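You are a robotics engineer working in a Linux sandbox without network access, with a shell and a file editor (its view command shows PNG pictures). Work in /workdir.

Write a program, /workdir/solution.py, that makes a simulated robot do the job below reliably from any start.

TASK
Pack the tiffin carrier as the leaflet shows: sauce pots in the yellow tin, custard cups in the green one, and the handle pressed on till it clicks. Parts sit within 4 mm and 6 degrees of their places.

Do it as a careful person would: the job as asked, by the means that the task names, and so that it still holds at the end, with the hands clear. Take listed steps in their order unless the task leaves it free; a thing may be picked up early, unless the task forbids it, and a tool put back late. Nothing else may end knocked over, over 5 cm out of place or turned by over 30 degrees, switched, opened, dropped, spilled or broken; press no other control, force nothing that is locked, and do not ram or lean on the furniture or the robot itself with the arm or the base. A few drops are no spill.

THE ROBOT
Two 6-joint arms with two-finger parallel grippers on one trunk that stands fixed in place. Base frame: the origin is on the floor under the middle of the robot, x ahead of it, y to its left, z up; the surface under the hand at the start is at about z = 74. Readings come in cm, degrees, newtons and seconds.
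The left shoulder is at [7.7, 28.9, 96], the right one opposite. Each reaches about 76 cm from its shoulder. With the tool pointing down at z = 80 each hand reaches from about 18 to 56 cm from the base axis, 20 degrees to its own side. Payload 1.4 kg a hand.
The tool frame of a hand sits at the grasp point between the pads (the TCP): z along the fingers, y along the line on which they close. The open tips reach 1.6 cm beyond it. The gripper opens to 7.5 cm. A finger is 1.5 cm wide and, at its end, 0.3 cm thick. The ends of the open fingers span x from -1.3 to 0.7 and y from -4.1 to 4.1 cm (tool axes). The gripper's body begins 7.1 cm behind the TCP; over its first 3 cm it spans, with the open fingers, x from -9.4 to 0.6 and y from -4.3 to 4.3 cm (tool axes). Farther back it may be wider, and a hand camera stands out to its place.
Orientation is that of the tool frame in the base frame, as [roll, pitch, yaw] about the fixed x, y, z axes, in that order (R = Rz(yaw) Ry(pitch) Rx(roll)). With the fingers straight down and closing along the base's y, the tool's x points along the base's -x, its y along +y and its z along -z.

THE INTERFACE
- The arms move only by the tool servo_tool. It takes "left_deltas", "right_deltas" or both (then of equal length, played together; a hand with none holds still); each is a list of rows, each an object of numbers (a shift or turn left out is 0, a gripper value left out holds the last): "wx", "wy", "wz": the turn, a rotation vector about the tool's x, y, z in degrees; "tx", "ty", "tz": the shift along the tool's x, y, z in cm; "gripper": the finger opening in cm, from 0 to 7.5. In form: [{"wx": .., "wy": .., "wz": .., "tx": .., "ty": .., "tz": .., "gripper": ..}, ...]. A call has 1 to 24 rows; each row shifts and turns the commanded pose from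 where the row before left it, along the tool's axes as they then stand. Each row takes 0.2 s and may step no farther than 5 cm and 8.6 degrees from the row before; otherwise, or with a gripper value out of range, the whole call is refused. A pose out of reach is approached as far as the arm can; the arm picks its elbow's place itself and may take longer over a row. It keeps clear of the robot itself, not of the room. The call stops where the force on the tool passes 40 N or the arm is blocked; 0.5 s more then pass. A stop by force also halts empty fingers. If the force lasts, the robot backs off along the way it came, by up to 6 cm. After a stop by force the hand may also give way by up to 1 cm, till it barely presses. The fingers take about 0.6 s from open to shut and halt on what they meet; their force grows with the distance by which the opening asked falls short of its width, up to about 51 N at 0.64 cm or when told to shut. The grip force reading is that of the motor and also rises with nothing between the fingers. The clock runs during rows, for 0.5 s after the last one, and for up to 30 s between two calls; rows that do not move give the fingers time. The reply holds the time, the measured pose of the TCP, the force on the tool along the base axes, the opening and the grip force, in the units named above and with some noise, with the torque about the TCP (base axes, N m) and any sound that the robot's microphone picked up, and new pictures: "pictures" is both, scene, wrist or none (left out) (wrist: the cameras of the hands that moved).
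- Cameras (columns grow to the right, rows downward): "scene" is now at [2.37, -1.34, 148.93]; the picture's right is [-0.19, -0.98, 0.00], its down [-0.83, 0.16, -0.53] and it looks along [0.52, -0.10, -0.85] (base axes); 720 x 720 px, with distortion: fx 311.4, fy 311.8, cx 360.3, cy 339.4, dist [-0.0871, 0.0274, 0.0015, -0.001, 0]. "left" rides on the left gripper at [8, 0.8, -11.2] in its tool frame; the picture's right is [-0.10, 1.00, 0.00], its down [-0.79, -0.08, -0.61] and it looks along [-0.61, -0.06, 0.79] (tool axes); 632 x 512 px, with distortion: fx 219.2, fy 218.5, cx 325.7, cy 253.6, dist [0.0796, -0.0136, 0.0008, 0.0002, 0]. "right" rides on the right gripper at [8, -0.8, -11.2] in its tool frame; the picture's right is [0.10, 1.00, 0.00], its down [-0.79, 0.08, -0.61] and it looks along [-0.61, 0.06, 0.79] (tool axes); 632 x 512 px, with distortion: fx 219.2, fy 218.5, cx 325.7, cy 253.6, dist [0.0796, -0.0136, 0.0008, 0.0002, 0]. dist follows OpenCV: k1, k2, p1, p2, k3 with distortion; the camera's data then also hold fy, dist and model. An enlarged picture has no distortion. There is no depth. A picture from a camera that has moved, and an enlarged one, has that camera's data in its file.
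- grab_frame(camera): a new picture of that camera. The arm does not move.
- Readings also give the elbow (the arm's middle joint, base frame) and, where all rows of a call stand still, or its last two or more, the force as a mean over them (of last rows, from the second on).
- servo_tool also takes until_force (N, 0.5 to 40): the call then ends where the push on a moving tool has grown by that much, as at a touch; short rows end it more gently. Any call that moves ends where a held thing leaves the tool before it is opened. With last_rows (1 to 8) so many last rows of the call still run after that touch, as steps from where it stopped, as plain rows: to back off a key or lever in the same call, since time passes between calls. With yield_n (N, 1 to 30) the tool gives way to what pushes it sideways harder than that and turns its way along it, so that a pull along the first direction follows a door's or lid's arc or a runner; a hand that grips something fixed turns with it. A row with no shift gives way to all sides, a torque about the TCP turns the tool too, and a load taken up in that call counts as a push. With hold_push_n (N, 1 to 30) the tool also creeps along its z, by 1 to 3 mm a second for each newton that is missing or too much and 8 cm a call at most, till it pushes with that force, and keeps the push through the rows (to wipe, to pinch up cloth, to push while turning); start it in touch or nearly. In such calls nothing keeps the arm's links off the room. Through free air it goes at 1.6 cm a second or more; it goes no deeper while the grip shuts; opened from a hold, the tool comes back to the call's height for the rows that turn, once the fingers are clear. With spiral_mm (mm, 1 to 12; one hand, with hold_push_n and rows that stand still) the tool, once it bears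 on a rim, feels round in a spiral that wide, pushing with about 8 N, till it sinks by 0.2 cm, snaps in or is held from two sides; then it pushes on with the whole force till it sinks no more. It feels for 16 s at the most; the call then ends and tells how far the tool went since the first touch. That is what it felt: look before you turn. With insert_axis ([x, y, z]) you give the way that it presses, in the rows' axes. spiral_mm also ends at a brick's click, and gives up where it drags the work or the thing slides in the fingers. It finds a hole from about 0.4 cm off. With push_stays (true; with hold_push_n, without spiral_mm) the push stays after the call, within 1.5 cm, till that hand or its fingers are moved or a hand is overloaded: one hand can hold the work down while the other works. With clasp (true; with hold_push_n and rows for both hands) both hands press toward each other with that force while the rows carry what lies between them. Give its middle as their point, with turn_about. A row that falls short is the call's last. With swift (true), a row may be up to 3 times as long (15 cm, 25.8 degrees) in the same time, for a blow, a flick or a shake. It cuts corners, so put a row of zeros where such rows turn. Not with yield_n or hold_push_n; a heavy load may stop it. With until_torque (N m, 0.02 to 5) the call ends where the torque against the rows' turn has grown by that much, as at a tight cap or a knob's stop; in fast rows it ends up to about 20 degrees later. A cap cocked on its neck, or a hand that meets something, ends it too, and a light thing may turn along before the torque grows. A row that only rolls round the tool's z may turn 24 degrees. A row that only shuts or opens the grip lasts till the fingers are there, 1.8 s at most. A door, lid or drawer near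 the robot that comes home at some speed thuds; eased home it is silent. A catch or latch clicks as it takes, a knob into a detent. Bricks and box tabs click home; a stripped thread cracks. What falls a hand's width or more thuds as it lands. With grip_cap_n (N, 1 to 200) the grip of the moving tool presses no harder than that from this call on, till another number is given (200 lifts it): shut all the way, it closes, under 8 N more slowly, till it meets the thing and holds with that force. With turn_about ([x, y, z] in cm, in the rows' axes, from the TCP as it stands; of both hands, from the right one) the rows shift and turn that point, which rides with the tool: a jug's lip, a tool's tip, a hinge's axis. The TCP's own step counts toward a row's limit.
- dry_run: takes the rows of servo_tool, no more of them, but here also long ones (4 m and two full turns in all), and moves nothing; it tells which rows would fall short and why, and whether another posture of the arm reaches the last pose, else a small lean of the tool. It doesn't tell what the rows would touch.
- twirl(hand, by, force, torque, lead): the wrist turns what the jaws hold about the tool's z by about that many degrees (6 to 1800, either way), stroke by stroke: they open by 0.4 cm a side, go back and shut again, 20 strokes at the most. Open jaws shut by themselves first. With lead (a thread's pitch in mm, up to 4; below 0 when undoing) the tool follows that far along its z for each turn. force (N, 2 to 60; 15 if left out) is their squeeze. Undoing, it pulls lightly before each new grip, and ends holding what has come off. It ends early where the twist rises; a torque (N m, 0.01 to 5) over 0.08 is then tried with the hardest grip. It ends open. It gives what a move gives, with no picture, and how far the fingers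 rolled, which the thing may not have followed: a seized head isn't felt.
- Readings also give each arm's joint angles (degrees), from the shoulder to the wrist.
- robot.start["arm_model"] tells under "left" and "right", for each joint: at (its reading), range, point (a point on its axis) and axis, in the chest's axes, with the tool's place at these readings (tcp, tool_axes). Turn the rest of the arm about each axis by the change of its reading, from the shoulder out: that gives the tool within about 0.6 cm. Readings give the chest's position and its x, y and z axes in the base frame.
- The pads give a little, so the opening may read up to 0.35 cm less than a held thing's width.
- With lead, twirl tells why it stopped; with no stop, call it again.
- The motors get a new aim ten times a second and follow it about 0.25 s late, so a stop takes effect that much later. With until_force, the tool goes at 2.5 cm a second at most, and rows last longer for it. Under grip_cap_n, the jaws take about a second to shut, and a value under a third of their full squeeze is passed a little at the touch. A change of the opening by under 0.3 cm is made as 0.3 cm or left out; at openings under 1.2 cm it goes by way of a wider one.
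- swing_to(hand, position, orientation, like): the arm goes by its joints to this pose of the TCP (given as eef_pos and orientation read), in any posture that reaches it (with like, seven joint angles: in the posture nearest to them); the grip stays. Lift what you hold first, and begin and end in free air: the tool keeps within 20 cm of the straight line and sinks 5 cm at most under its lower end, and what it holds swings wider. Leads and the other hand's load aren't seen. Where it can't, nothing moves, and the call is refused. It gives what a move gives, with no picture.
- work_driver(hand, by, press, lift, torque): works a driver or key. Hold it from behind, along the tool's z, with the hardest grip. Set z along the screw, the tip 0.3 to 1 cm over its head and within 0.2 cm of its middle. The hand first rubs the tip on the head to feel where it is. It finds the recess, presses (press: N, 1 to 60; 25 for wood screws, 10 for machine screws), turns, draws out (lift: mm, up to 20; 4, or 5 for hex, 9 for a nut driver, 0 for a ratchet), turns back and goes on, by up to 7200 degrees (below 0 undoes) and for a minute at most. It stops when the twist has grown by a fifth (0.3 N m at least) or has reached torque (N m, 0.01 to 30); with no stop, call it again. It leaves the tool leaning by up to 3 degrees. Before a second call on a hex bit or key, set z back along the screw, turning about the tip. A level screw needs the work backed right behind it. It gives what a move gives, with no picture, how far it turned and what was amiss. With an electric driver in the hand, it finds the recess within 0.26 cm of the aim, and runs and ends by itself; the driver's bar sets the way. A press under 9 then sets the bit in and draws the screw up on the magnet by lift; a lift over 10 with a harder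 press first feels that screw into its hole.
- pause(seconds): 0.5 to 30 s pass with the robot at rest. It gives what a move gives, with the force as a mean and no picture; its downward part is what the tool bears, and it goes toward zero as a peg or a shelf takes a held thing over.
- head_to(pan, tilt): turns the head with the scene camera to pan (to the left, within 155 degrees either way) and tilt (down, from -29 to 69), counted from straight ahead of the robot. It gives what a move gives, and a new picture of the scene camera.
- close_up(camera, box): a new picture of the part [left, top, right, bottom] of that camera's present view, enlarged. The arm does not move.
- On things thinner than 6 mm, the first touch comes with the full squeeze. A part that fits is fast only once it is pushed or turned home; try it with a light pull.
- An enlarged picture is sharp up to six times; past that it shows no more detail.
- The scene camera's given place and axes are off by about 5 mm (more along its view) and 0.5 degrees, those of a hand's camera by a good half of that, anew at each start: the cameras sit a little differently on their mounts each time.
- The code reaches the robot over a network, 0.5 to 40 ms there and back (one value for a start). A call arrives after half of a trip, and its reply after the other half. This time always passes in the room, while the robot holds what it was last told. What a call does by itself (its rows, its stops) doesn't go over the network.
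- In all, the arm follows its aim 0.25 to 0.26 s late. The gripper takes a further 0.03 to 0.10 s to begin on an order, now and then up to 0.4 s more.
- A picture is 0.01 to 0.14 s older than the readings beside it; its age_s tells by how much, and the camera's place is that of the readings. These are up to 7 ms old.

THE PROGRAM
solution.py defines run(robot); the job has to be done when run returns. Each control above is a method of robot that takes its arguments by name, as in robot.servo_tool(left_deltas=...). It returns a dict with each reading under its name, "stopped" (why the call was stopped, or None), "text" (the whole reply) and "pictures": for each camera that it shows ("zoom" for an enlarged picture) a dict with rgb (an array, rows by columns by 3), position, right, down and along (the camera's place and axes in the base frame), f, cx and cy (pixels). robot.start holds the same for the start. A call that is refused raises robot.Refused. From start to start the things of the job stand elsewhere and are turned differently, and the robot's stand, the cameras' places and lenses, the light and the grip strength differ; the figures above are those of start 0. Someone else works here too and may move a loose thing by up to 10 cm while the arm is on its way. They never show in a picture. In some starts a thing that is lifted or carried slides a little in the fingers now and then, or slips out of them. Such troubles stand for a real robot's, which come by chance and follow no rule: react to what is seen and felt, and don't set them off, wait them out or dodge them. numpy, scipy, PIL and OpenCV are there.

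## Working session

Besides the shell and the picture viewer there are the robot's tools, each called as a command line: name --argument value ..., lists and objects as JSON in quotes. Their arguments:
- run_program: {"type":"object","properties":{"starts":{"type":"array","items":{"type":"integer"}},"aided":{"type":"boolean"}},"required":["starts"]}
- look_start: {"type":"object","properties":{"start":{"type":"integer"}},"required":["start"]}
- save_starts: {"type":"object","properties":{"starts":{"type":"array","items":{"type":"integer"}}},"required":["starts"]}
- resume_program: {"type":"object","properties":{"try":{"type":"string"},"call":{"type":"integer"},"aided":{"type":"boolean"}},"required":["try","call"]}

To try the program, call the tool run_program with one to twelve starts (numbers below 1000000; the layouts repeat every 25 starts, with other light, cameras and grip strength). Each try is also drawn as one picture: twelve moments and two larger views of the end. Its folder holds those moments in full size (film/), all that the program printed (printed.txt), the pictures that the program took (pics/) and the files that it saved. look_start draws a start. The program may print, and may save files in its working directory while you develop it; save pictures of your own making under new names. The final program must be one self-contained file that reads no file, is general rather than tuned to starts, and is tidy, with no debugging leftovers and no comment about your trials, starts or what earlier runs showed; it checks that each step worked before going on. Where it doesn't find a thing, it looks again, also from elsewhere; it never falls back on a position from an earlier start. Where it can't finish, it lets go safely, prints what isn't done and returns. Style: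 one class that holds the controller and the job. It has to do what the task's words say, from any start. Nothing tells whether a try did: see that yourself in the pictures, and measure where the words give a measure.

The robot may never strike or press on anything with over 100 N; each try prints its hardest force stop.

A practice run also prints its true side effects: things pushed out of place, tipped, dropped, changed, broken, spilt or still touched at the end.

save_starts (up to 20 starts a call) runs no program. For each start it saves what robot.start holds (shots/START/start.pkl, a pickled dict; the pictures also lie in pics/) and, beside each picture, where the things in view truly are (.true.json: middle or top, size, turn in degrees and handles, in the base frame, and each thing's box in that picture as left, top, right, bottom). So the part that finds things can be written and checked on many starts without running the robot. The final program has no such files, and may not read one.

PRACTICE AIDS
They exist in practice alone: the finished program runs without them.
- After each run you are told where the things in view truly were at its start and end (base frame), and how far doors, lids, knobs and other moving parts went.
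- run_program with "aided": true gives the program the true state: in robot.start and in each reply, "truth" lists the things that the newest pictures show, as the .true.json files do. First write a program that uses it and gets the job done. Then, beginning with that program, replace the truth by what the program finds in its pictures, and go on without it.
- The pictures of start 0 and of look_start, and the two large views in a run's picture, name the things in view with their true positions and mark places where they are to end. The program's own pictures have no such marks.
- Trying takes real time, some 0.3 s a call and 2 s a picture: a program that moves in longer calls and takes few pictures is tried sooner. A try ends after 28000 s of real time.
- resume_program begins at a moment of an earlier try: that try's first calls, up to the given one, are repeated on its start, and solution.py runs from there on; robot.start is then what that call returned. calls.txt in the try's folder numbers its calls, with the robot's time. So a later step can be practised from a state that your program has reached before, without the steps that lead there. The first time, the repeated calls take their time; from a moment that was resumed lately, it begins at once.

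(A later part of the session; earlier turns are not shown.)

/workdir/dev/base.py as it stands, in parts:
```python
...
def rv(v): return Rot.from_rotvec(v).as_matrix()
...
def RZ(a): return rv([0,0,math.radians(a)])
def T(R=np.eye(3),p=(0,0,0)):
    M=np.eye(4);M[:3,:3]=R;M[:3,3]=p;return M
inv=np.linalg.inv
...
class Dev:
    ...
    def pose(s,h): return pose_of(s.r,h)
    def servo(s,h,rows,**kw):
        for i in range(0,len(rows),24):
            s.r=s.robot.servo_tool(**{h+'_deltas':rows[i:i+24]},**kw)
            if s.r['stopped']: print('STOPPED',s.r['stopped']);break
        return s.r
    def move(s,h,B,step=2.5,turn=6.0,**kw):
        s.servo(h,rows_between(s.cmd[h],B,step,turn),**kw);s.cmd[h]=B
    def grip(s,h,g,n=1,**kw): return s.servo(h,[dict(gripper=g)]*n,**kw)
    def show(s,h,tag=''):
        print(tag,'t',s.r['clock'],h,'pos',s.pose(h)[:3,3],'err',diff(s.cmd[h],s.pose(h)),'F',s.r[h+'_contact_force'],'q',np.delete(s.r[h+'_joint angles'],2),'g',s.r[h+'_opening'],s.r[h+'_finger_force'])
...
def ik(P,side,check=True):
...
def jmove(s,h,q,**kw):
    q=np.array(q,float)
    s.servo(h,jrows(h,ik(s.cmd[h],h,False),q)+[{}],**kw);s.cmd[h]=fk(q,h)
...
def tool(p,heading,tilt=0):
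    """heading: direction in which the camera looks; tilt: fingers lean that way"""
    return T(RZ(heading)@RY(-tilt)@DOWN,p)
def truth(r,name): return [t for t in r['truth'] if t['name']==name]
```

View /tmp/m.png

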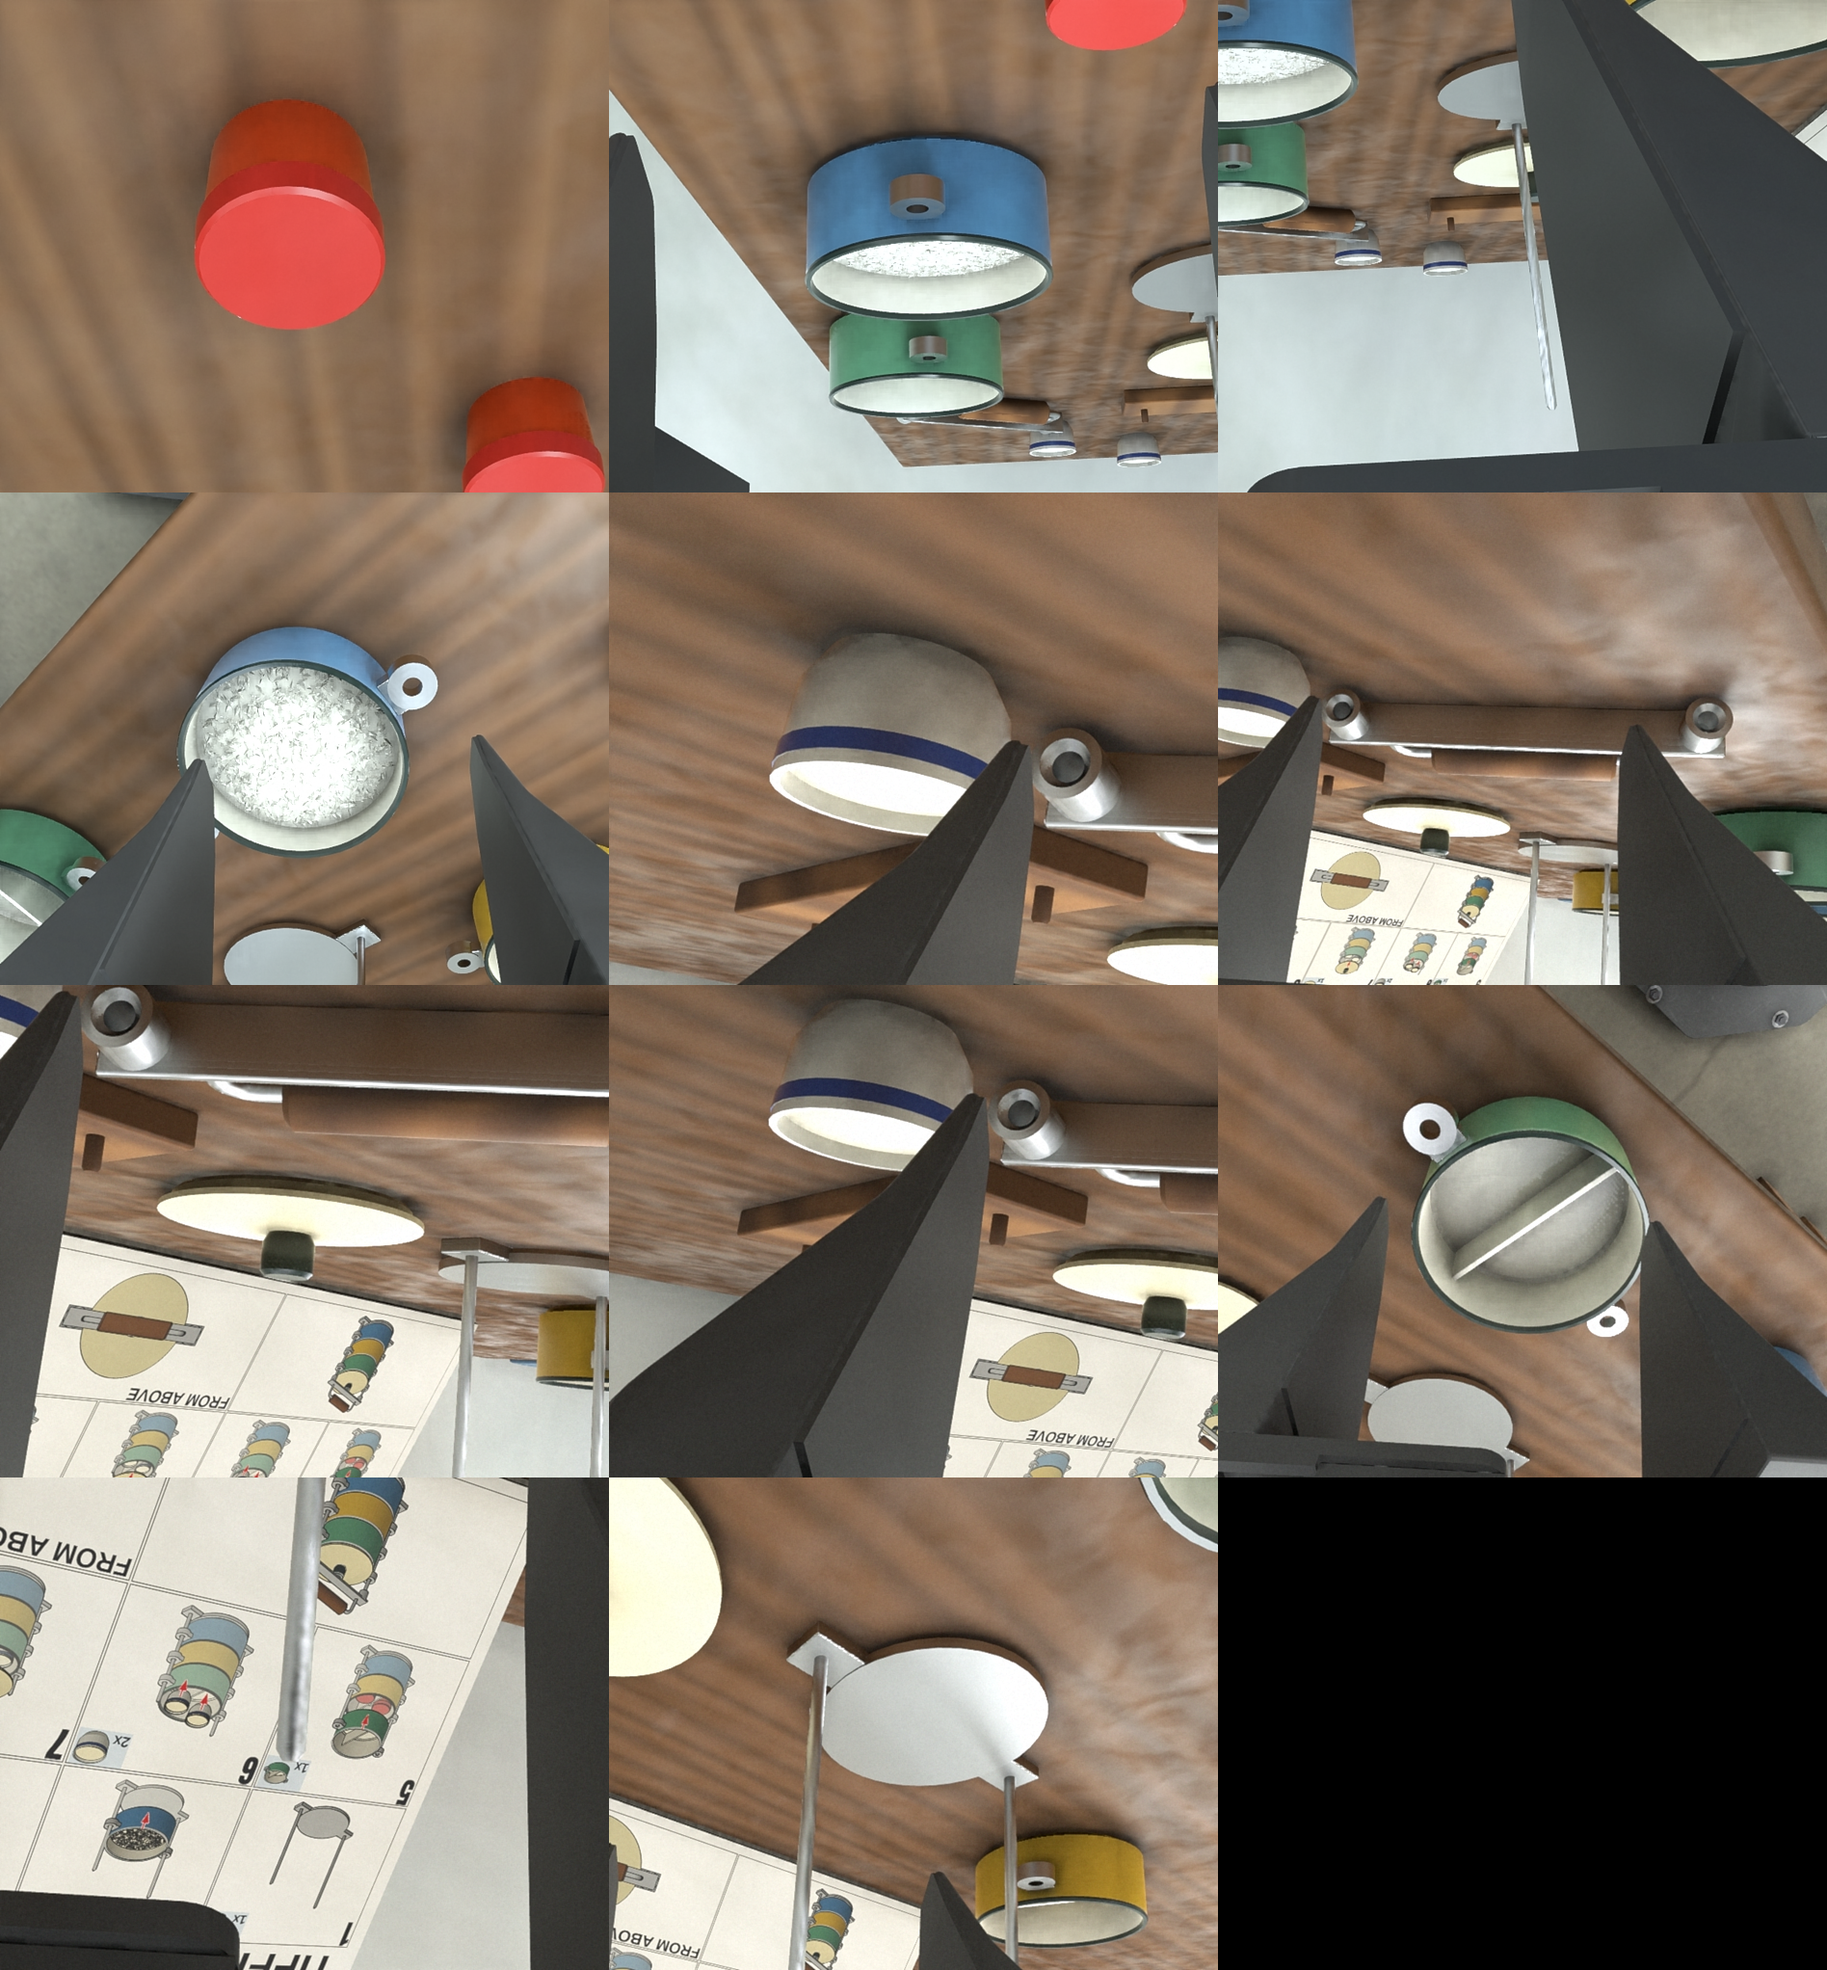

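```bash
cd /workdir; cat > dev/v2.py <<'EOF'
import sys; sys.path.insert(0,'/workdir/dev')
from base import *
from PIL import Image
log=pickle.load(open('runs/005_start0/log.pkl','rb'))
for i,(n,h,r,z) in enumerate(log): print(i,n,h,z['f'],z['cx'],z['cy'],z['position'])
def crop(i,box,s):
    im=Image.fromarray(log[i][3]['rgb']).crop(box); return im.resize((int(im.width*s),int(im.height*s)),Image.BICUBIC)
M=Image.new('RGB',(1500,1300))
M.paste(crop(8,(190,130,470,340),2.7),(0,0))
M.paste(crop(18,(180,105,460,380),2.6),(760,0))
M.paste(crop(2,(180,220,560,480),2),(0,720))
M.paste(crop(20,(270,240,340,310),6),(780,720))
M.save('/tmp/m.png')
EOF
python3 dev/v2.py
```

```text
0 frame scene 1847.7 379.3 536.9 [  2.37  -1.34 148.93]
1 blue scene 1838.2 662.1 116.6 [  2.37  -1.34 148.93]
2 green scene 1840.9 138.8 134.5 [  2.37  -1.34 148.93]
3 handle scene 1778.6 -371.5 316.4 [  2.37  -1.34 148.93]
4 lid scene 1819.2 -56.8 548.7 [  2.37  -1.34 148.93]
5 pot scene 1767.2 1149.1 115.9 [  2.37  -1.34 148.93]
6 full left 219.2 325.7 253.6 [41.18 52.24 95.81]
7 pot left 1165.1 356.1 745.4 [41.19 52.24 95.81]
8 blue left 1155.1 330.0 245.5 [41.2  52.24 95.81]
9 frame left 1164.1 13.0 45.9 [41.21 52.24 95.81]
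10 full left 219.2 325.7 253.6 [27.78 14.86 99.77]
11 blue left 539.8 354.3 326.3 [27.77 14.85 99.77]
12 full right 219.2 325.7 253.6 [ 22.98 -60.16  82.82]
13 cup right 1161.4 727.4 450.0 [ 23.01 -60.17  82.82]
14 handle right 636.1 265.6 316.1 [ 23.03 -60.18  82.81]
15 lid right 1156.0 371.3 198.4 [ 23.04 -60.21  82.81]
16 peg right 983.8 637.3 275.7 [ 23.06 -60.21  82.81]
17 full right 219.2 325.7 253.6 [ 23.68 -25.72  99.09]
18 green right 541.2 310.7 308.9 [ 23.67 -25.71  99.09]
19 full right 219.2 325.7 253.6 [ 34.58 -30.4   93.34]
20 rod right 1161.4 272.8 72.3 [ 34.66 -30.41  93.34]
21 base right 648.0 169.5 485.6 [ 34.71 -30.37  93.33]
```

View /tmp/m.png

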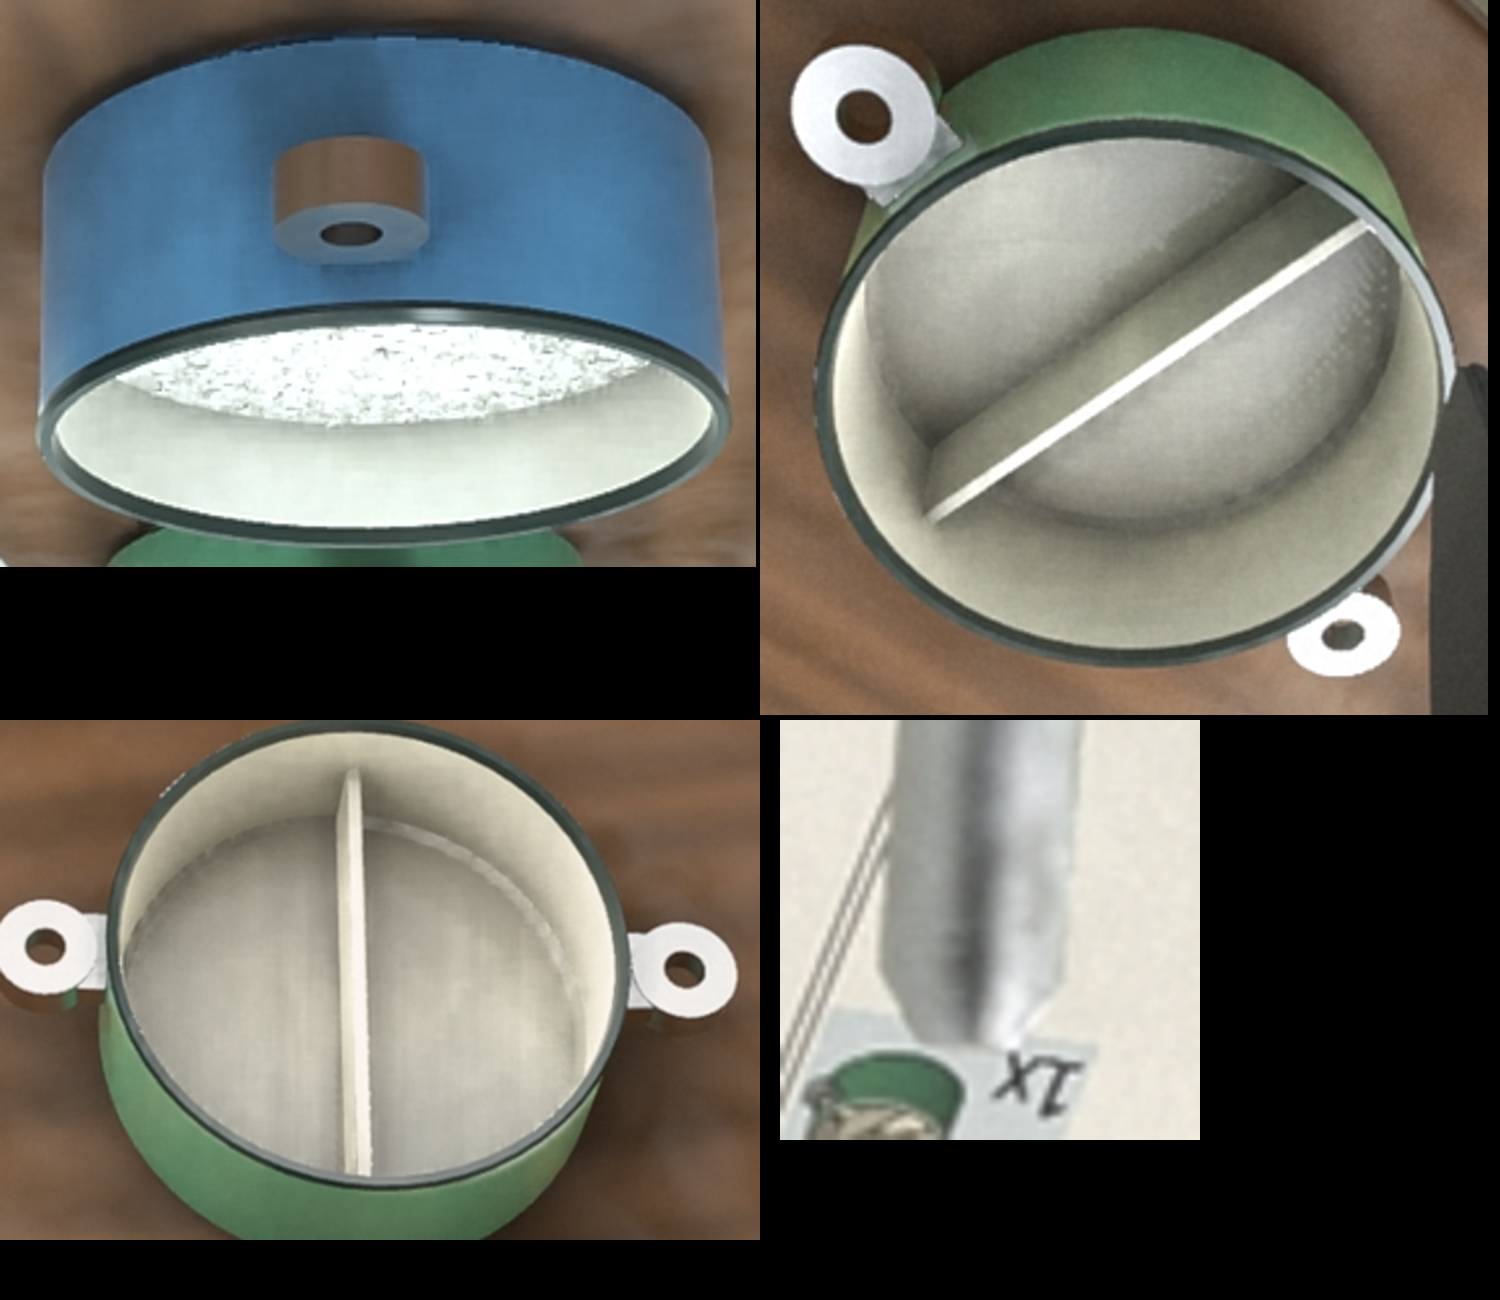

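```bash
cd /workdir; cat > dev/vis.py <<'EOF'
from base import *
from scipy.spatial import ConvexHull
def unit(v): return v/np.linalg.norm(v,axis=-1,keepdims=True)
def apply(M,X): return X@M[:3,:3].T+M[:3,3]
def ring(radius,z,x=0.,bright=0,n=72):
    a=(np.arange(n)+.5)*2*np.pi/n
    out=np.c_[np.cos(a),np.sin(a),0*a]
    return np.c_[radius*out+[x,0,z],np.cross([0,0,1],out),out,np.full(n,bright)]
def line(a,b,out=(0,0,1),bright=0,n=10):
    a,b=np.array(a,float),np.array(b,float)
    t=(np.arange(n)[:,None]+.5)/n
    return np.c_[a+t*(b-a),np.tile(np.r_[unit(b-a),out,bright],(n,1))]
def flanks(a,b,ra,rb,n,eye):
    a,b=np.array(a,float),np.array(b,float)
    axis=unit(b-a);v=eye-a;h=v@axis;v=v-h*axis;d=np.linalg.norm(v)
    c=np.clip((ra+(rb-ra)*h/np.linalg.norm(b-a))/d,-1,1);v=v/d;w=np.cross(axis,v)*math.sqrt(1-c*c)
    return np.vstack([line(a+ra*o,b+rb*o,o,0,n) for o in (c*v+w,c*v-w)])
def solid(points,hollow=False):
    pl=np.unique(np.round(ConvexHull(points).equations,4),axis=0)
    return pl,hollow
def drum(r0,z0,z1,x=0.,r1=None,n=24):
    return np.vstack([ring(r0,z0,x,n=n)[:,:3],ring(r1 or r0,z1,x,n=n)[:,:3]])
def block(xs,ys,zs): return np.array([[x,y,z] for x in xs for y in ys for z in zs],float)
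def hidden(points,eye,solids):
    out=np.zeros(len(points),bool)
    way=unit(eye-points);far=np.linalg.norm(eye-points,axis=1)
    for pl,hollow in solids:
        gap=points@pl[:,:3].T+pl[:,3]+0.03
        rate=way@pl[:,:3].T
        t=-gap/np.where(np.abs(rate)<1e-9,1e-9,rate)
        leave=np.where(rate>=0,t,np.inf)
        enter=np.maximum(np.where(rate<0,t,-np.inf).max(1),0)
        hit=np.minimum(leave.min(1),far)-enter>0.05
        if hollow: hit&=(enter>0)|(pl[leave.argmin(1),2]<0.99)
        out|=hit
    return out
def cam_pose(pic): return T(np.c_[pic['right'],pic['down'],pic['along']],pic['position'])
def pixels(pic,c):
    x=c[...,0]/c[...,2];y=c[...,1]/c[...,2]
    if pic.get('dist') is not None:
        k1,k2,p1,p2,k3=pic['dist'];r2=x*x+y*y;g=1+k1*r2+k2*r2*r2+k3*r2**3
        x,y=x*g+2*p1*x*y+p2*(r2+2*x*x),y*g+p1*(r2+2*y*y)+2*p2*x*y
    return np.stack([pic['f']*x+pic['cx'],pic.get('fy',pic['f'])*y+pic['cy']],-1)
def all_edges(shape,eye):
    return np.vstack([shape['edges']]+[flanks(*c,eye) for c in shape['cones']])
def trace(pic,M,e):
    c=apply(M,e[:,:3]);uv=pixels(pic,c)
    t=unit(pixels(pic,c+.01*e[:,3:6]@M[:3,:3].T)-uv)
    n=t[:,::-1]*[1,-1]
    o=pixels(pic,c+.01*e[:,6:9]@M[:3,:3].T)-uv
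    return c,uv,n*np.where((n*o).sum(1)<0,-1,1)[:,None]
def smooth(pic):
    if 'smooth' not in pic: pic['smooth']=cv2.GaussianBlur(pic['rgb'].astype(np.float32),(0,0),0.9)
    return pic['smooth']
def edge_hits(pic,uv,n,bright,reach):
    offs=np.arange(-reach-2,reach+3)
    t=n[:,::-1]*[1,-1]
    prof=0
    for s in (-1.5,0,1.5):
        g=(uv[:,None]+offs[:,None]*n[:,None]+s*t[:,None]).astype(np.float32)
        prof=prof+cv2.remap(smooth(pic),g[...,0],g[...,1],cv2.INTER_LINEAR,borderMode=cv2.BORDER_REPLICATE)/3
    grad=(prof[:,2:]-prof[:,:-2])/2
    st=np.where(bright[:,None]!=0,bright[:,None]*grad.mean(-1),np.sqrt((grad**2).mean(-1)))
    l,m,r=st[:,:-2],st[:,1:-1],st[:,2:]
    o=offs[2:-2]
    sc=np.where((m>=l)&(m>r)&(m>2),m/(m+8)*np.exp(-0.5*(o/(0.7*reach))**2),0)
    k=sc.argmax(1);i=np.arange(len(k))
    l,m,r=l[i,k],m[i,k],r[i,k]
    off=o[k]+np.clip(0.5*(l-r)/np.minimum(l-2*m+r,-1e-6),-.5,.5)
    return off,np.where(sc[i,k]>0,m/(np.abs(m)+8),0)
def visible(pic,M,shape,extra=()):
    eye=inv(M)[:3,3];e=all_edges(shape,eye)
    c,uv,n=trace(pic,M,e);H,W=pic['rgb'].shape[:2]
    ok=(c[:,2]>1)&(uv>3).all(1)&(uv<[W-4,H-4]).all(1)&~hidden(e[:,:3],eye,shape['solids'])
    if extra: ok&=~hidden(c,np.zeros(3),extra)
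    return e,ok
def best_shift(pic,uv,n,bright,reach,step=2):
    im=cv2.GaussianBlur(smooth(pic),(0,0),step*0.6)
    gy,gx=np.gradient(im,axis=(0,1));H,W=im.shape[:2]
    s=np.arange(-reach,reach+1,step)
    score=np.zeros((len(s),len(s)))
    for (u,v),(a,b),br in zip(np.round(uv).astype(int),n,bright):
        ix=np.ix_(np.clip(v+s,0,H-1),np.clip(u+s,0,W-1))
        g=a*gx[ix]+b*gy[ix]
        g=np.maximum(br*g.mean(-1),0) if br else np.sqrt((g*g).mean(-1))
        score+=g/(g+5)
    j,i=np.unravel_index(score.argmax(),score.shape)
    return np.array([s[i],s[j]])
def fit1(pic,M,shape,sig=(2,2,2,6,6,6),shift=0,reaches=(12,8,6,4,3,3),extra=()):
    M0=M.copy()
    if shift:
        e,ok=visible(pic,M,shape,extra);c,uv,n=trace(pic,M,e[ok])
        s=best_shift(pic,uv,n,e[ok,9],shift)
        a=unit(c.mean(0));b=unit(np.r_[c.mean(0)[:2]+s/pic['f']*c[:,2].mean(),c[:,2].mean()])
        M=T(rv(np.cross(a,b)))@M
    W0=np.diag(1/np.r_[sig[:3],np.radians(sig[3:])]**2)
    for reach in reaches:
        e,ok=visible(pic,M,shape,extra);e=e[ok];c,uv,n=trace(pic,M,e)
        off,w0=edge_hits(pic,uv,n,e[:,9],reach)
        g=pic['f']/c[:,2:]*np.c_[n,-(n*c[:,:2]).sum(1)/c[:,2]]@M[:3,:3]
        J=np.c_[g,np.cross(e[:,:3],g)]
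        D=inv(M)@M0;x0=np.r_[D[:3,3],Rot.from_matrix(D[:3,:3]).as_rotvec()]
        x=np.zeros(6)
        for sc in (reach/2,reach/4,reach/5):
            w=w0/(1+((off-J@x)/sc)**2)**2/max(1,reach/3)**2
            x=np.linalg.solve(J.T@(w[:,None]*J)+W0,J.T@(w*off)+W0@x0)
        M=M@T(rv(x[3:]),x[:3])
    return M,np.mean((np.abs(off)<1.2)&(w0>.2))
def draw(pic,M,shape,scale=2,crop=True,im=None):
    e,ok=visible(pic,M,shape);c,uv,n=trace(pic,M,e[ok])
    if im is None: im=cv2.resize(pic['rgb'],None,fx=scale,fy=scale,interpolation=cv2.INTER_CUBIC)
    P=(uv+.5)*scale-.5
    for p in P: cv2.circle(im,(int(p[0]*8),int(p[1]*8)),10,(255,0,255),-1,cv2.LINE_AA,3)
    if crop:
        a=np.maximum(P.min(0)-25,0).astype(int);b=(P.max(0)+25).astype(int);im=im[a[1]:b[1],a[0]:b[0]]
    return im
def sheet(ims,path='/tmp/m.png',width=1600):
    from PIL import Image
    x=y=h=0;pos=[]
    for im in ims:
        if x+im.shape[1]>width and x: x=0;y+=h;h=0
        pos.append((x,y));x+=im.shape[1];h=max(h,im.shape[0])
    M=Image.new('RGB',(max(p[0]+i.shape[1] for p,i in zip(pos,ims)),y+h))
    for im,p in zip(ims,pos): M.paste(Image.fromarray(im),p)
    M.save(path)
def calib(make,par,free,obs,rounds=4,sig=0.15):
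    """obs: list of [pic, M]; refines the free dimensions and the poses together."""
    from scipy.optimize import least_squares
    par=dict(par)
    for rd in range(rounds):
        sh=make(par);hits=[]
        for o in obs:
            pic,M=o[:2];e,ok=visible(pic,M,sh);c,uv,n=trace(pic,M,e)
            off,w=edge_hits(pic,uv,n,e[:,9],5 if rd<rounds-2 else 3);hits.append((uv+off[:,None]*n,n,np.sqrt(w)*ok))
        p0=np.array([par[k] for k in free])
        def res(x):
            sh=make({**par,**dict(zip(free,x))});out=[(x[:len(free)]-p0)/sig]
            for i,(o,(h,n,w)) in enumerate(zip(obs,hits)):
                y=x[len(free)+6*i:][:6];M=o[1]@T(rv(y[3:]),y[:3])
                e=all_edges(sh,inv(M)[:3,3]);out+=[w*((pixels(o[0],apply(M,e[:,:3]))-h)*n).sum(1),y*[1,1,1,20,20,20]]
            return np.concatenate(out)
        r=least_squares(res,np.r_[p0,np.zeros(6*len(obs))],loss='cauchy',f_scale=0.7,x_scale='jac',max_nfev=12)
        par.update(zip(free,r.x))
        for i,o in enumerate(obs):
            y=r.x[len(free)+6*i:][:6];o[1]=o[1]@T(rv(y[3:]),y[:3])
    print({k:round(float(v),3) for k,v in par.items()})
    return par
def describe(W): 
    return 'p %s rpy %s'%(W[:3,3],Rot.from_matrix(W[:3,:3]).as_euler('xyz',degrees=True))
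EOF
cat > dev/c1.py <<'EOF'
import sys; sys.path.insert(0,'/workdir/dev')
from vis import *
log=pickle.load(open('runs/005_start0/log.pkl','rb'))
def tin(p,div=True):
    e=[ring(p['ri'],p['zi'],bright=-1,n=90),ring(p['ro'],p['zo'],n=60),ring(p['rb'],0.05,n=60)]
    so=[solid(drum(5.45,0,4.9),True)]
    for s in (-1,1):
        e+=[ring(p['rl'],p['zl'],s*p['xl'],n=24),ring(p['rh'],p['zl'],s*p['xl'],bright=1,n=16),ring(p['rl'],p['zl0'],s*p['xl'],n=16)]
        so+=[solid(drum(1.1,p['zl0'],p['zl'],s*6.7))]
        if div: e+=[line([s*p['dt'],-4.9,p['dz']],[s*p['dt'],4.9,p['dz']],(s,0,0),-1,20)]
    return dict(edges=np.vstack(e),cones=[([0,0,.3],[0,0,4.6],p['rb'],p['rb'],12)],solids=so)
par=dict(ri=5.2,zi=4.9,ro=5.5,zo=4.9,rb=5.45,rl=1.1,zl=3.8,zl0=2.8,xl=6.7,rh=.41,dt=.15,dz=3.)
obs=[]
for i,pos,yaw in ((2,(34,-17.1,74),77),(18,(34,-17.1,74),77),(8,(37.3,4.7,74),-93),(11,(37.3,4.7,74),-93),(1,(37.3,4.7,74),-93)):
    pic=log[i][3];M=inv(cam_pose(pic))@T(RZ(yaw),pos)
    M,q=fit1(pic,M,tin(par,False),shift=90,sig=(2,2,2,3,3,3),reaches=(20,14,12,8,6,4,3,3));print(i,q,describe(cam_pose(pic)@M));obs.append([pic,M])
par=calib(lambda p:tin(p,False),par,['ri','zi','zo','rb','rl','zl','zl0','xl','rh'],obs,6)
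for pic,M in obs: print(describe(cam_pose(pic)@M))
sheet([draw(pic,M,tin(par),1.5) for pic,M in obs])
EOF
python3 dev/c1.py
```

```text
2 0.6854304635761589 p [ 34.1  -16.99  74.25] rpy [ 0.94 -0.42 74.58]
18 0.6726618705035972 p [ 33.64 -17.    73.66] rpy [ 1.56 -0.43 76.8 ]
8 0.6259842519685039 p [37.89  5.85 73.49] rpy [ -0.17   2.74 -93.01]
11 0.6510791366906474 p [37.64  4.18 74.33] rpy [  1.3   -0.15 -91.75]
1 0.7019867549668874 p [37.27  4.54 74.41] rpy [ -1.15  -0.31 -90.41]
{'ri': 5.21, 'zi': 4.22, 'ro': 5.5, 'zo': 4.365, 'rb': 5.458, 'rl': 1.098, 'zl': 3.745, 'zl0': 2.763, 'xl': 6.753, 'rh': 0.424, 'dt': 0.15, 'dz': 3.0}
p [ 34.26 -17.1   74.66] rpy [-0.14  0.09 76.78]
p [ 33.65 -17.    74.32] rpy [ 1.32 -0.74 75.21]
p [37.88  5.96 74.13] rpy [ -0.14   1.05 -90.74]
p [37.65  4.15 74.96] rpy [  1.7   -0.77 -89.98]
p [37.51  4.61 74.72] rpy [  0.14   0.19 -92.61]
```

View /tmp/m.png

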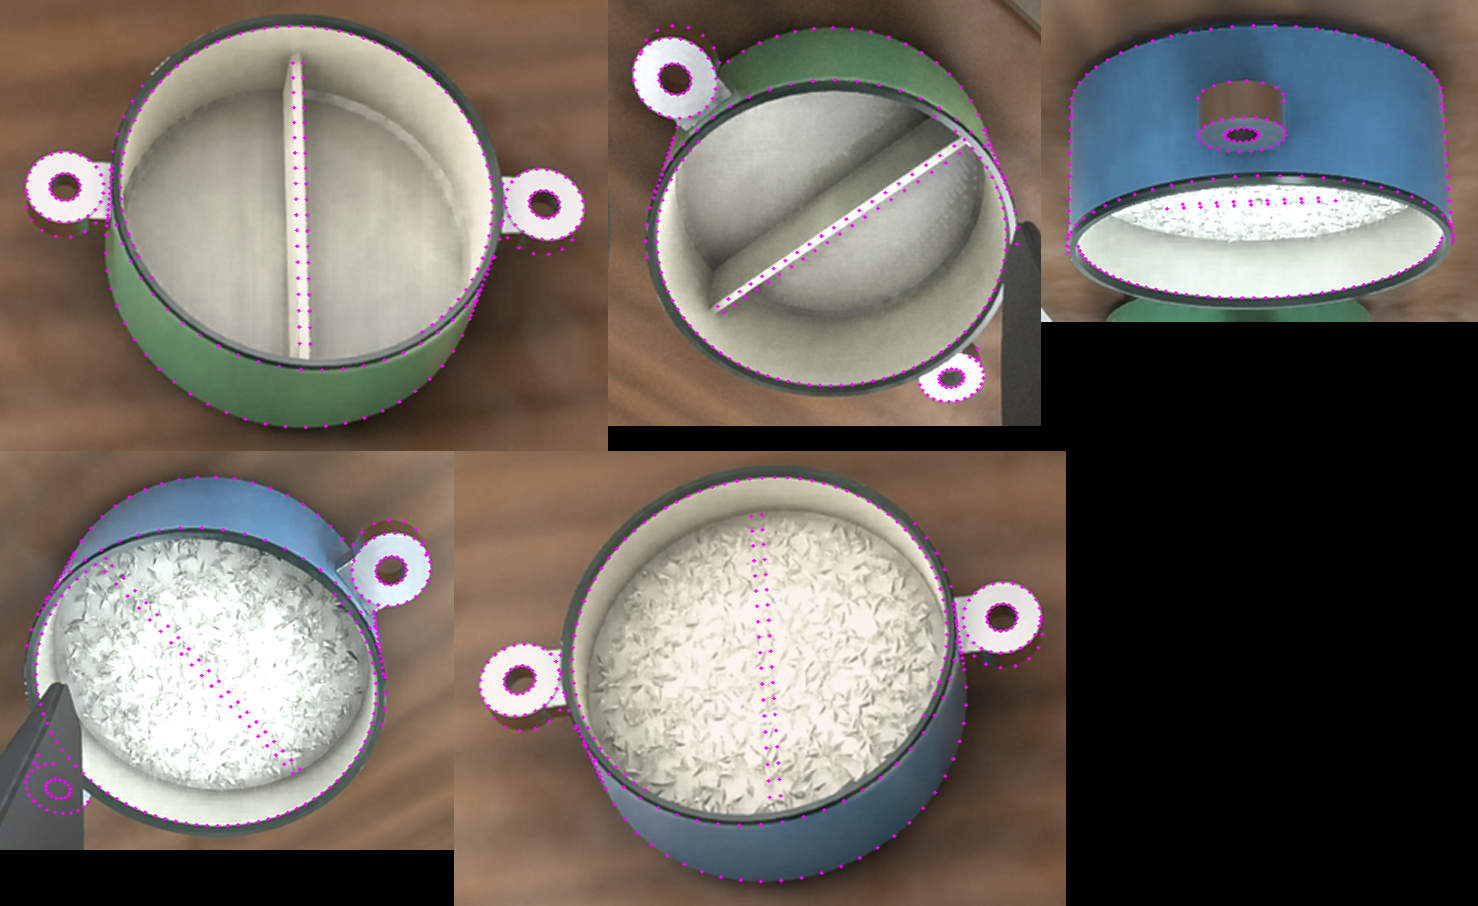

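```bash
cd /workdir; python3 - <<'EOF'
import re
s=open('dev/vis.py').read()
a=s.index('def ring(');b=s.index('def solid(')
s=s[:a]+'''def ring(radius,z,x=0.,bright=0,n=72,thick=0.,side=0):
    a=(np.arange(n)+.5)*2*np.pi/n
    out=np.c_[np.cos(a),np.sin(a),0*a]
    return np.c_[radius*out+[x,0,z],np.cross([0,0,1],out),np.tile([thick,bright,side],(n,1))]
def line(a,b,bright=0,n=10,thick=0.,side=0):
    a,b=np.array(a,float),np.array(b,float)
    t=(np.arange(n)[:,None]+.5)/n
    return np.c_[a+t*(b-a),np.tile(np.r_[unit(b-a),thick,bright,side],(n,1))]
def flanks(a,b,radius,n=10):
    return np.vstack([line(a,b,0,n,radius),line(b,a,0,n,radius)])
'''+s[b:]
a=s.index('def all_edges(');b=s.index('def smooth(')
s=s[:a]+'''def all_edges(shape,eye):
    e=shape['edges'].copy();t=e[:,3:6]
    v=eye-e[:,:3];v-=t*(v*t).sum(1,keepdims=True)
    c=np.clip(e[:,6:7]/np.linalg.norm(v,axis=1,keepdims=True),-1,1);v=unit(v)
    e[:,:3]+=e[:,6:7]*(c*v+np.sqrt(1-c*c)*np.cross(t,v))
    return e
def trace(pic,M,e):
    c=apply(M,e[:,:3]);uv=pixels(pic,c)
    t=unit(pixels(pic,c+.01*e[:,3:6]@M[:3,:3].T)-uv)
    return c,uv,t[:,::-1]*[-1,1]
'''+s[b:]
s=s.replace("e[:,9]","e[:,7]").replace("e[ok,9]","e[ok,7]")
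s=s.replace("    if extra: ok&=","    ok&=e[:,8]*(np.cross(e[:,3:6],[0,0,1])*(eye-e[:,:3])).sum(1)>=0\n    if extra: ok&=")
open('dev/vis.py','w').write(s)
EOF
cat > dev/c1.py <<'EOF'
import sys; sys.path.insert(0,'/workdir/dev')
from vis import *
log=pickle.load(open('runs/005_start0/log.pkl','rb'))
def tin(p,div=True):
    e=[ring(p['ri'],p['zi'],bright=-1,n=90,thick=-p['ti']),ring(5.5-p['to'],5-p['to'],n=60,thick=p['to']),ring(p['rb'],p['zb'],n=60,side=1),flanks([0,0,.8],[0,0,4.4],p['rb'],10)]
    so=[solid(drum(5.3,0.5,4.85),True)]
    for s in (-1,1):
        e+=[ring(p['rl'],p['zl'],s*p['xl'],n=24),ring(p['rh'],p['zl'],s*p['xl'],bright=1,n=16),ring(p['rl'],p['zl0'],s*p['xl'],n=16,side=1)]
        so+=[solid(drum(1.1,p['zl0'],p['zl'],s*6.7))]
        if div: e+=[line([s*p['dt'],-4.9*s,p['dz']],[s*p['dt'],4.9*s,p['dz']],-1,20)]
    return dict(edges=np.vstack(e),solids=so)
par=dict(ri=5.33,zi=4.83,ti=.15,to=.17,rb=5.42,zb=.6,rl=1.1,zl=4.3,zl0=3.3,xl=6.7,rh=.42,dt=.15,dz=3.7)
obs=[]
for i,pos,yaw in ((2,(34,-17.1,74),77),(18,(34,-17.1,74),77),(8,(37.3,4.7,74),-93),(11,(37.3,4.7,74),-93),(1,(37.3,4.7,74),-93)):
    pic=log[i][3];M=inv(cam_pose(pic))@T(RZ(yaw),pos)
    M,q=fit1(pic,M,tin(par,False),shift=90,sig=(2,2,2,3,3,3),reaches=(20,14,12,8,6,4,3,3));print(i,q,describe(cam_pose(pic)@M));obs.append([pic,M])
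par=calib(lambda p:tin(p,False),par,['ri','zi','ti','to','rb','zb','rl','zl','zl0','rh'],obs,6)
par=calib(lambda p:tin(p,True),par,['dt','dz'],obs[:2],4)
for pic,M in obs: print(describe(cam_pose(pic)@M))
ims=[draw(pic,M,tin(par),1.2) for pic,M in obs[:3]]
def frame(p):
    e=[ring(p['r'],p['h'],n=80),ring(p['r'],0,n=60,side=1)];so=[solid(drum(5.38,0,p['h']))]
    for s in (-1,1):
        w,h=p['w'],p['ht']
        c=[[s*5.6,-w*s,h],[s*p['l'],-w*s,h],[s*p['l'],w*s,h],[s*5.6,w*s,h]]
        e+=[line(a,b,0,6) for a,b in zip(c,c[1:])]+[flanks([s*p['x'],0,1],[s*p['x'],0,17.3],p['rr'],30),ring(p['rt'],p['top'],s*p['x'],n=8,side=-1)]
        so+=[solid(drum(.3,0,17.4,s*6.7,n=8)),solid(block((s*5,s*7.9),(-w,w),(0,h)))]
    return dict(edges=np.vstack(e),solids=so)
par=dict(r=5.4,h=.5,w=1.1,ht=.6,l=7.9,x=6.7,rr=.3,rt=.15,top=17.7)
obs=[]
for i in (0,21):
    pic=log[i][3];M=inv(cam_pose(pic))@T(RZ(-91),(52.9,-10.4,74))
    M,q=fit1(pic,M,frame(par),shift=90,sig=(2,2,2,3,3,3),reaches=(20,14,12,8,6,4,3,3));print(i,q,describe(cam_pose(pic)@M));obs.append([pic,M])
par=calib(frame,par,['r','h','w','ht','l','rr','top'],obs,6)
for pic,M in obs: print(describe(cam_pose(pic)@M))
ims+=[draw(pic,M,frame(par),1.5) for pic,M in obs]
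sheet(ims)
EOF
python3 dev/c1.py
```

```text
2 0.9180887372013652 p [ 34.04 -17.    74.51] rpy [ 0.52 -0.   76.81]
18 0.8273381294964028 p [ 33.57 -17.03  73.89] rpy [ 1.63 -0.82 75.21]
8 0.6188340807174888 p [37.9   6.34 73.6 ] rpy [ -0.06   3.19 -91.62]
11 0.7025089605734767 p [37.58  4.2  74.55] rpy [  0.9   -0.78 -89.68]
1 0.9112627986348123 p [37.28  4.59 74.55] rpy [ -0.57   0.33 -92.55]
{'ri': 5.583, 'zi': 4.9, 'ti': 0.4, 'to': 0.034, 'rb': 5.434, 'zb': 0.73, 'rl': 1.097, 'zl': 4.344, 'zl0': 3.364, 'xl': 6.7, 'rh': 0.422, 'dt': 0.15, 'dz': 3.7}
{'ri': 5.583, 'zi': 4.9, 'ti': 0.4, 'to': 0.034, 'rb': 5.434, 'zb': 0.73, 'rl': 1.097, 'zl': 4.344, 'zl0': 3.364, 'xl': 6.7, 'rh': 0.422, 'dt': 0.143, 'dz': 3.346}
p [ 34.03 -16.98  74.5 ] rpy [ 0.27 -0.06 76.86]
p [ 33.57 -17.02  73.82] rpy [ 1.58 -0.91 75.29]
p [37.87  5.97 73.33] rpy [ -0.14   2.15 -90.71]
p [37.6   4.2  74.49] rpy [  1.45  -0.74 -89.9 ]
p [37.28  4.58 74.54] rpy [ -0.28   0.18 -92.61]
0 0.6809338521400778 p [ 53.44 -10.5   74.  ] rpy [  0.28   0.11 -93.09]
21 0.7333333333333333 p [53.18 -9.97 74.52] rpy [ -0.7    1.94 -91.52]
{'r': 5.329, 'h': 0.48, 'w': 1.08, 'ht': 0.323, 'l': 7.788, 'x': 6.7, 'rr': 0.283, 'rt': 0.15, 'top': 17.331}
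p [ 52.77 -10.38  75.  ] rpy [  0.24  -0.03 -91.59]
p [ 52.95 -10.22  74.76] rpy [ -0.64   1.93 -92.1 ]
```

View /tmp/m.png

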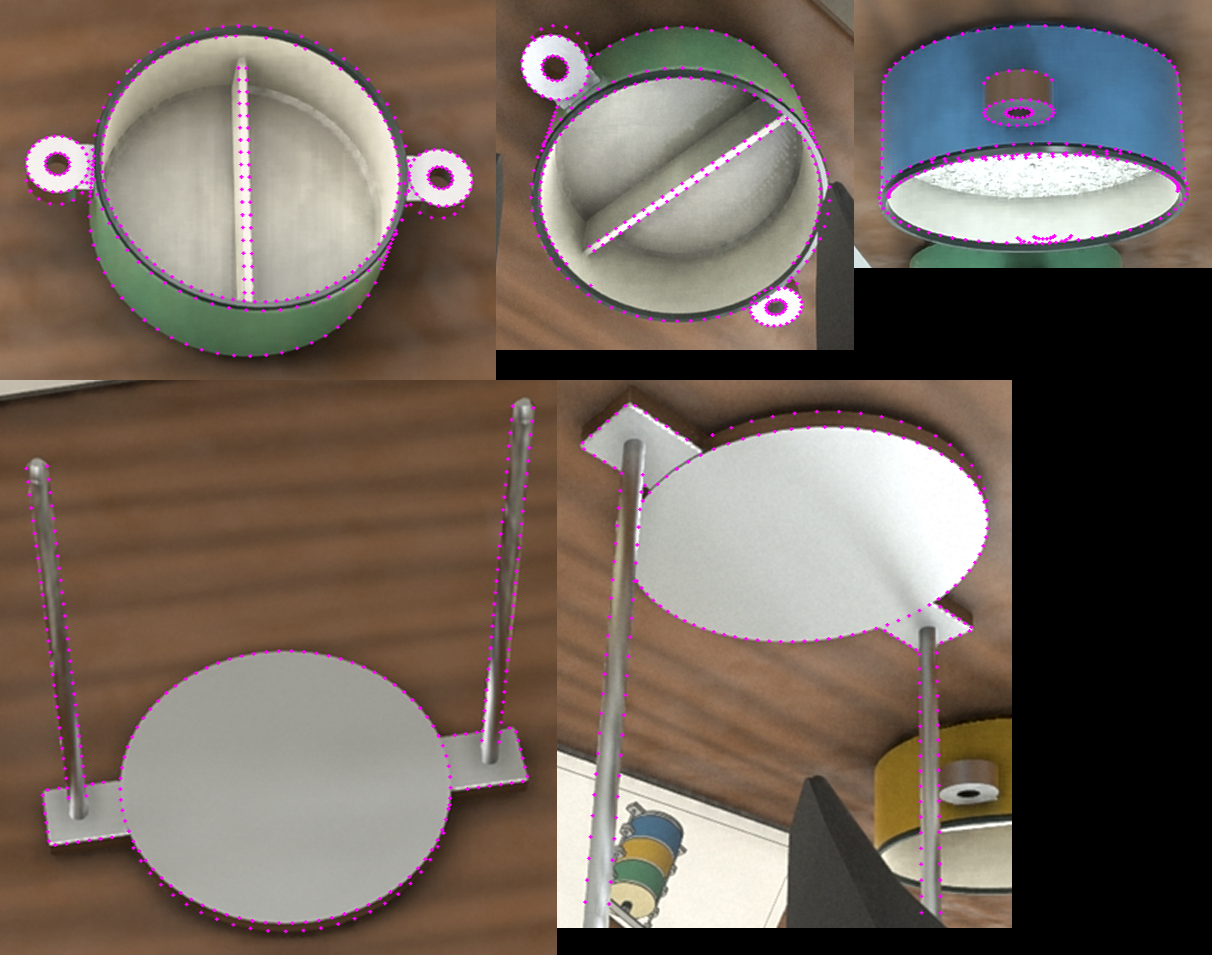

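```bash
cd /workdir; cat > solution.py <<'EOF'
import sys, os
sys.path.insert(0,'/workdir/dev')
from base import *
def run(robot):
    d=Dev(robot)
    h='right'
    def go(P,**kw):
        q=ik(P,h)
        if q is None: print('no ik',P[:3,3],ik(P,h,False)); return False
        d.jmove(h,q,**kw); return True
    d.jmove('left',[-20,-10,100,80,90,0])
    q0=np.array([0,25,85,65,90,0.])
    d.jmove(h,q0)
    for dq in (3,-3,3,-3,1,1,-1,-1,-1,-.3,-.3,.3,.3,.3,.3,.3,.3):
        q0=q0+dq*np.array([1,1,-1,1,1,1]); d.jmove(h,q0); a=ik(d.pose(h),h)-q0
        d.servo(h,[{}]*4); print(dq,a,ik(d.pose(h),h)-q0)
    go(tool([52.8,-17.1,97],0,15)); d.grip(h,3)
    d.move(h,tool([52.8,-17.1,89.5],0,15),step=1); d.show(h)
    d.grip(h,0,pictures='both'); d.show(h); print(truth(d.r,'carrier frame'))
    d.move(h,tool([52.8,-17.1,91],0,15),step=.5,pictures='both'); d.show(h); print(truth(d.r,'carrier frame'))
    d.servo(h,[{}]*3);print(d.r['text'])
    d.move(h,tool([47,-14,91],35,15),step=.5,turn=3,pictures='both'); d.show(h); print(truth(d.r,'carrier frame'))
    d.move(h,tool([47,-14,89.3],35,15),step=.5,pictures='both'); d.show(h); print(truth(d.r,'carrier frame'))
    d.grip(h,3)
    d.move(h,tool([47,-14,96],35,15),step=1,pictures='both'); d.show(h); print(truth(d.r,'carrier frame'))
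EOF
```

```text
(no output)
```

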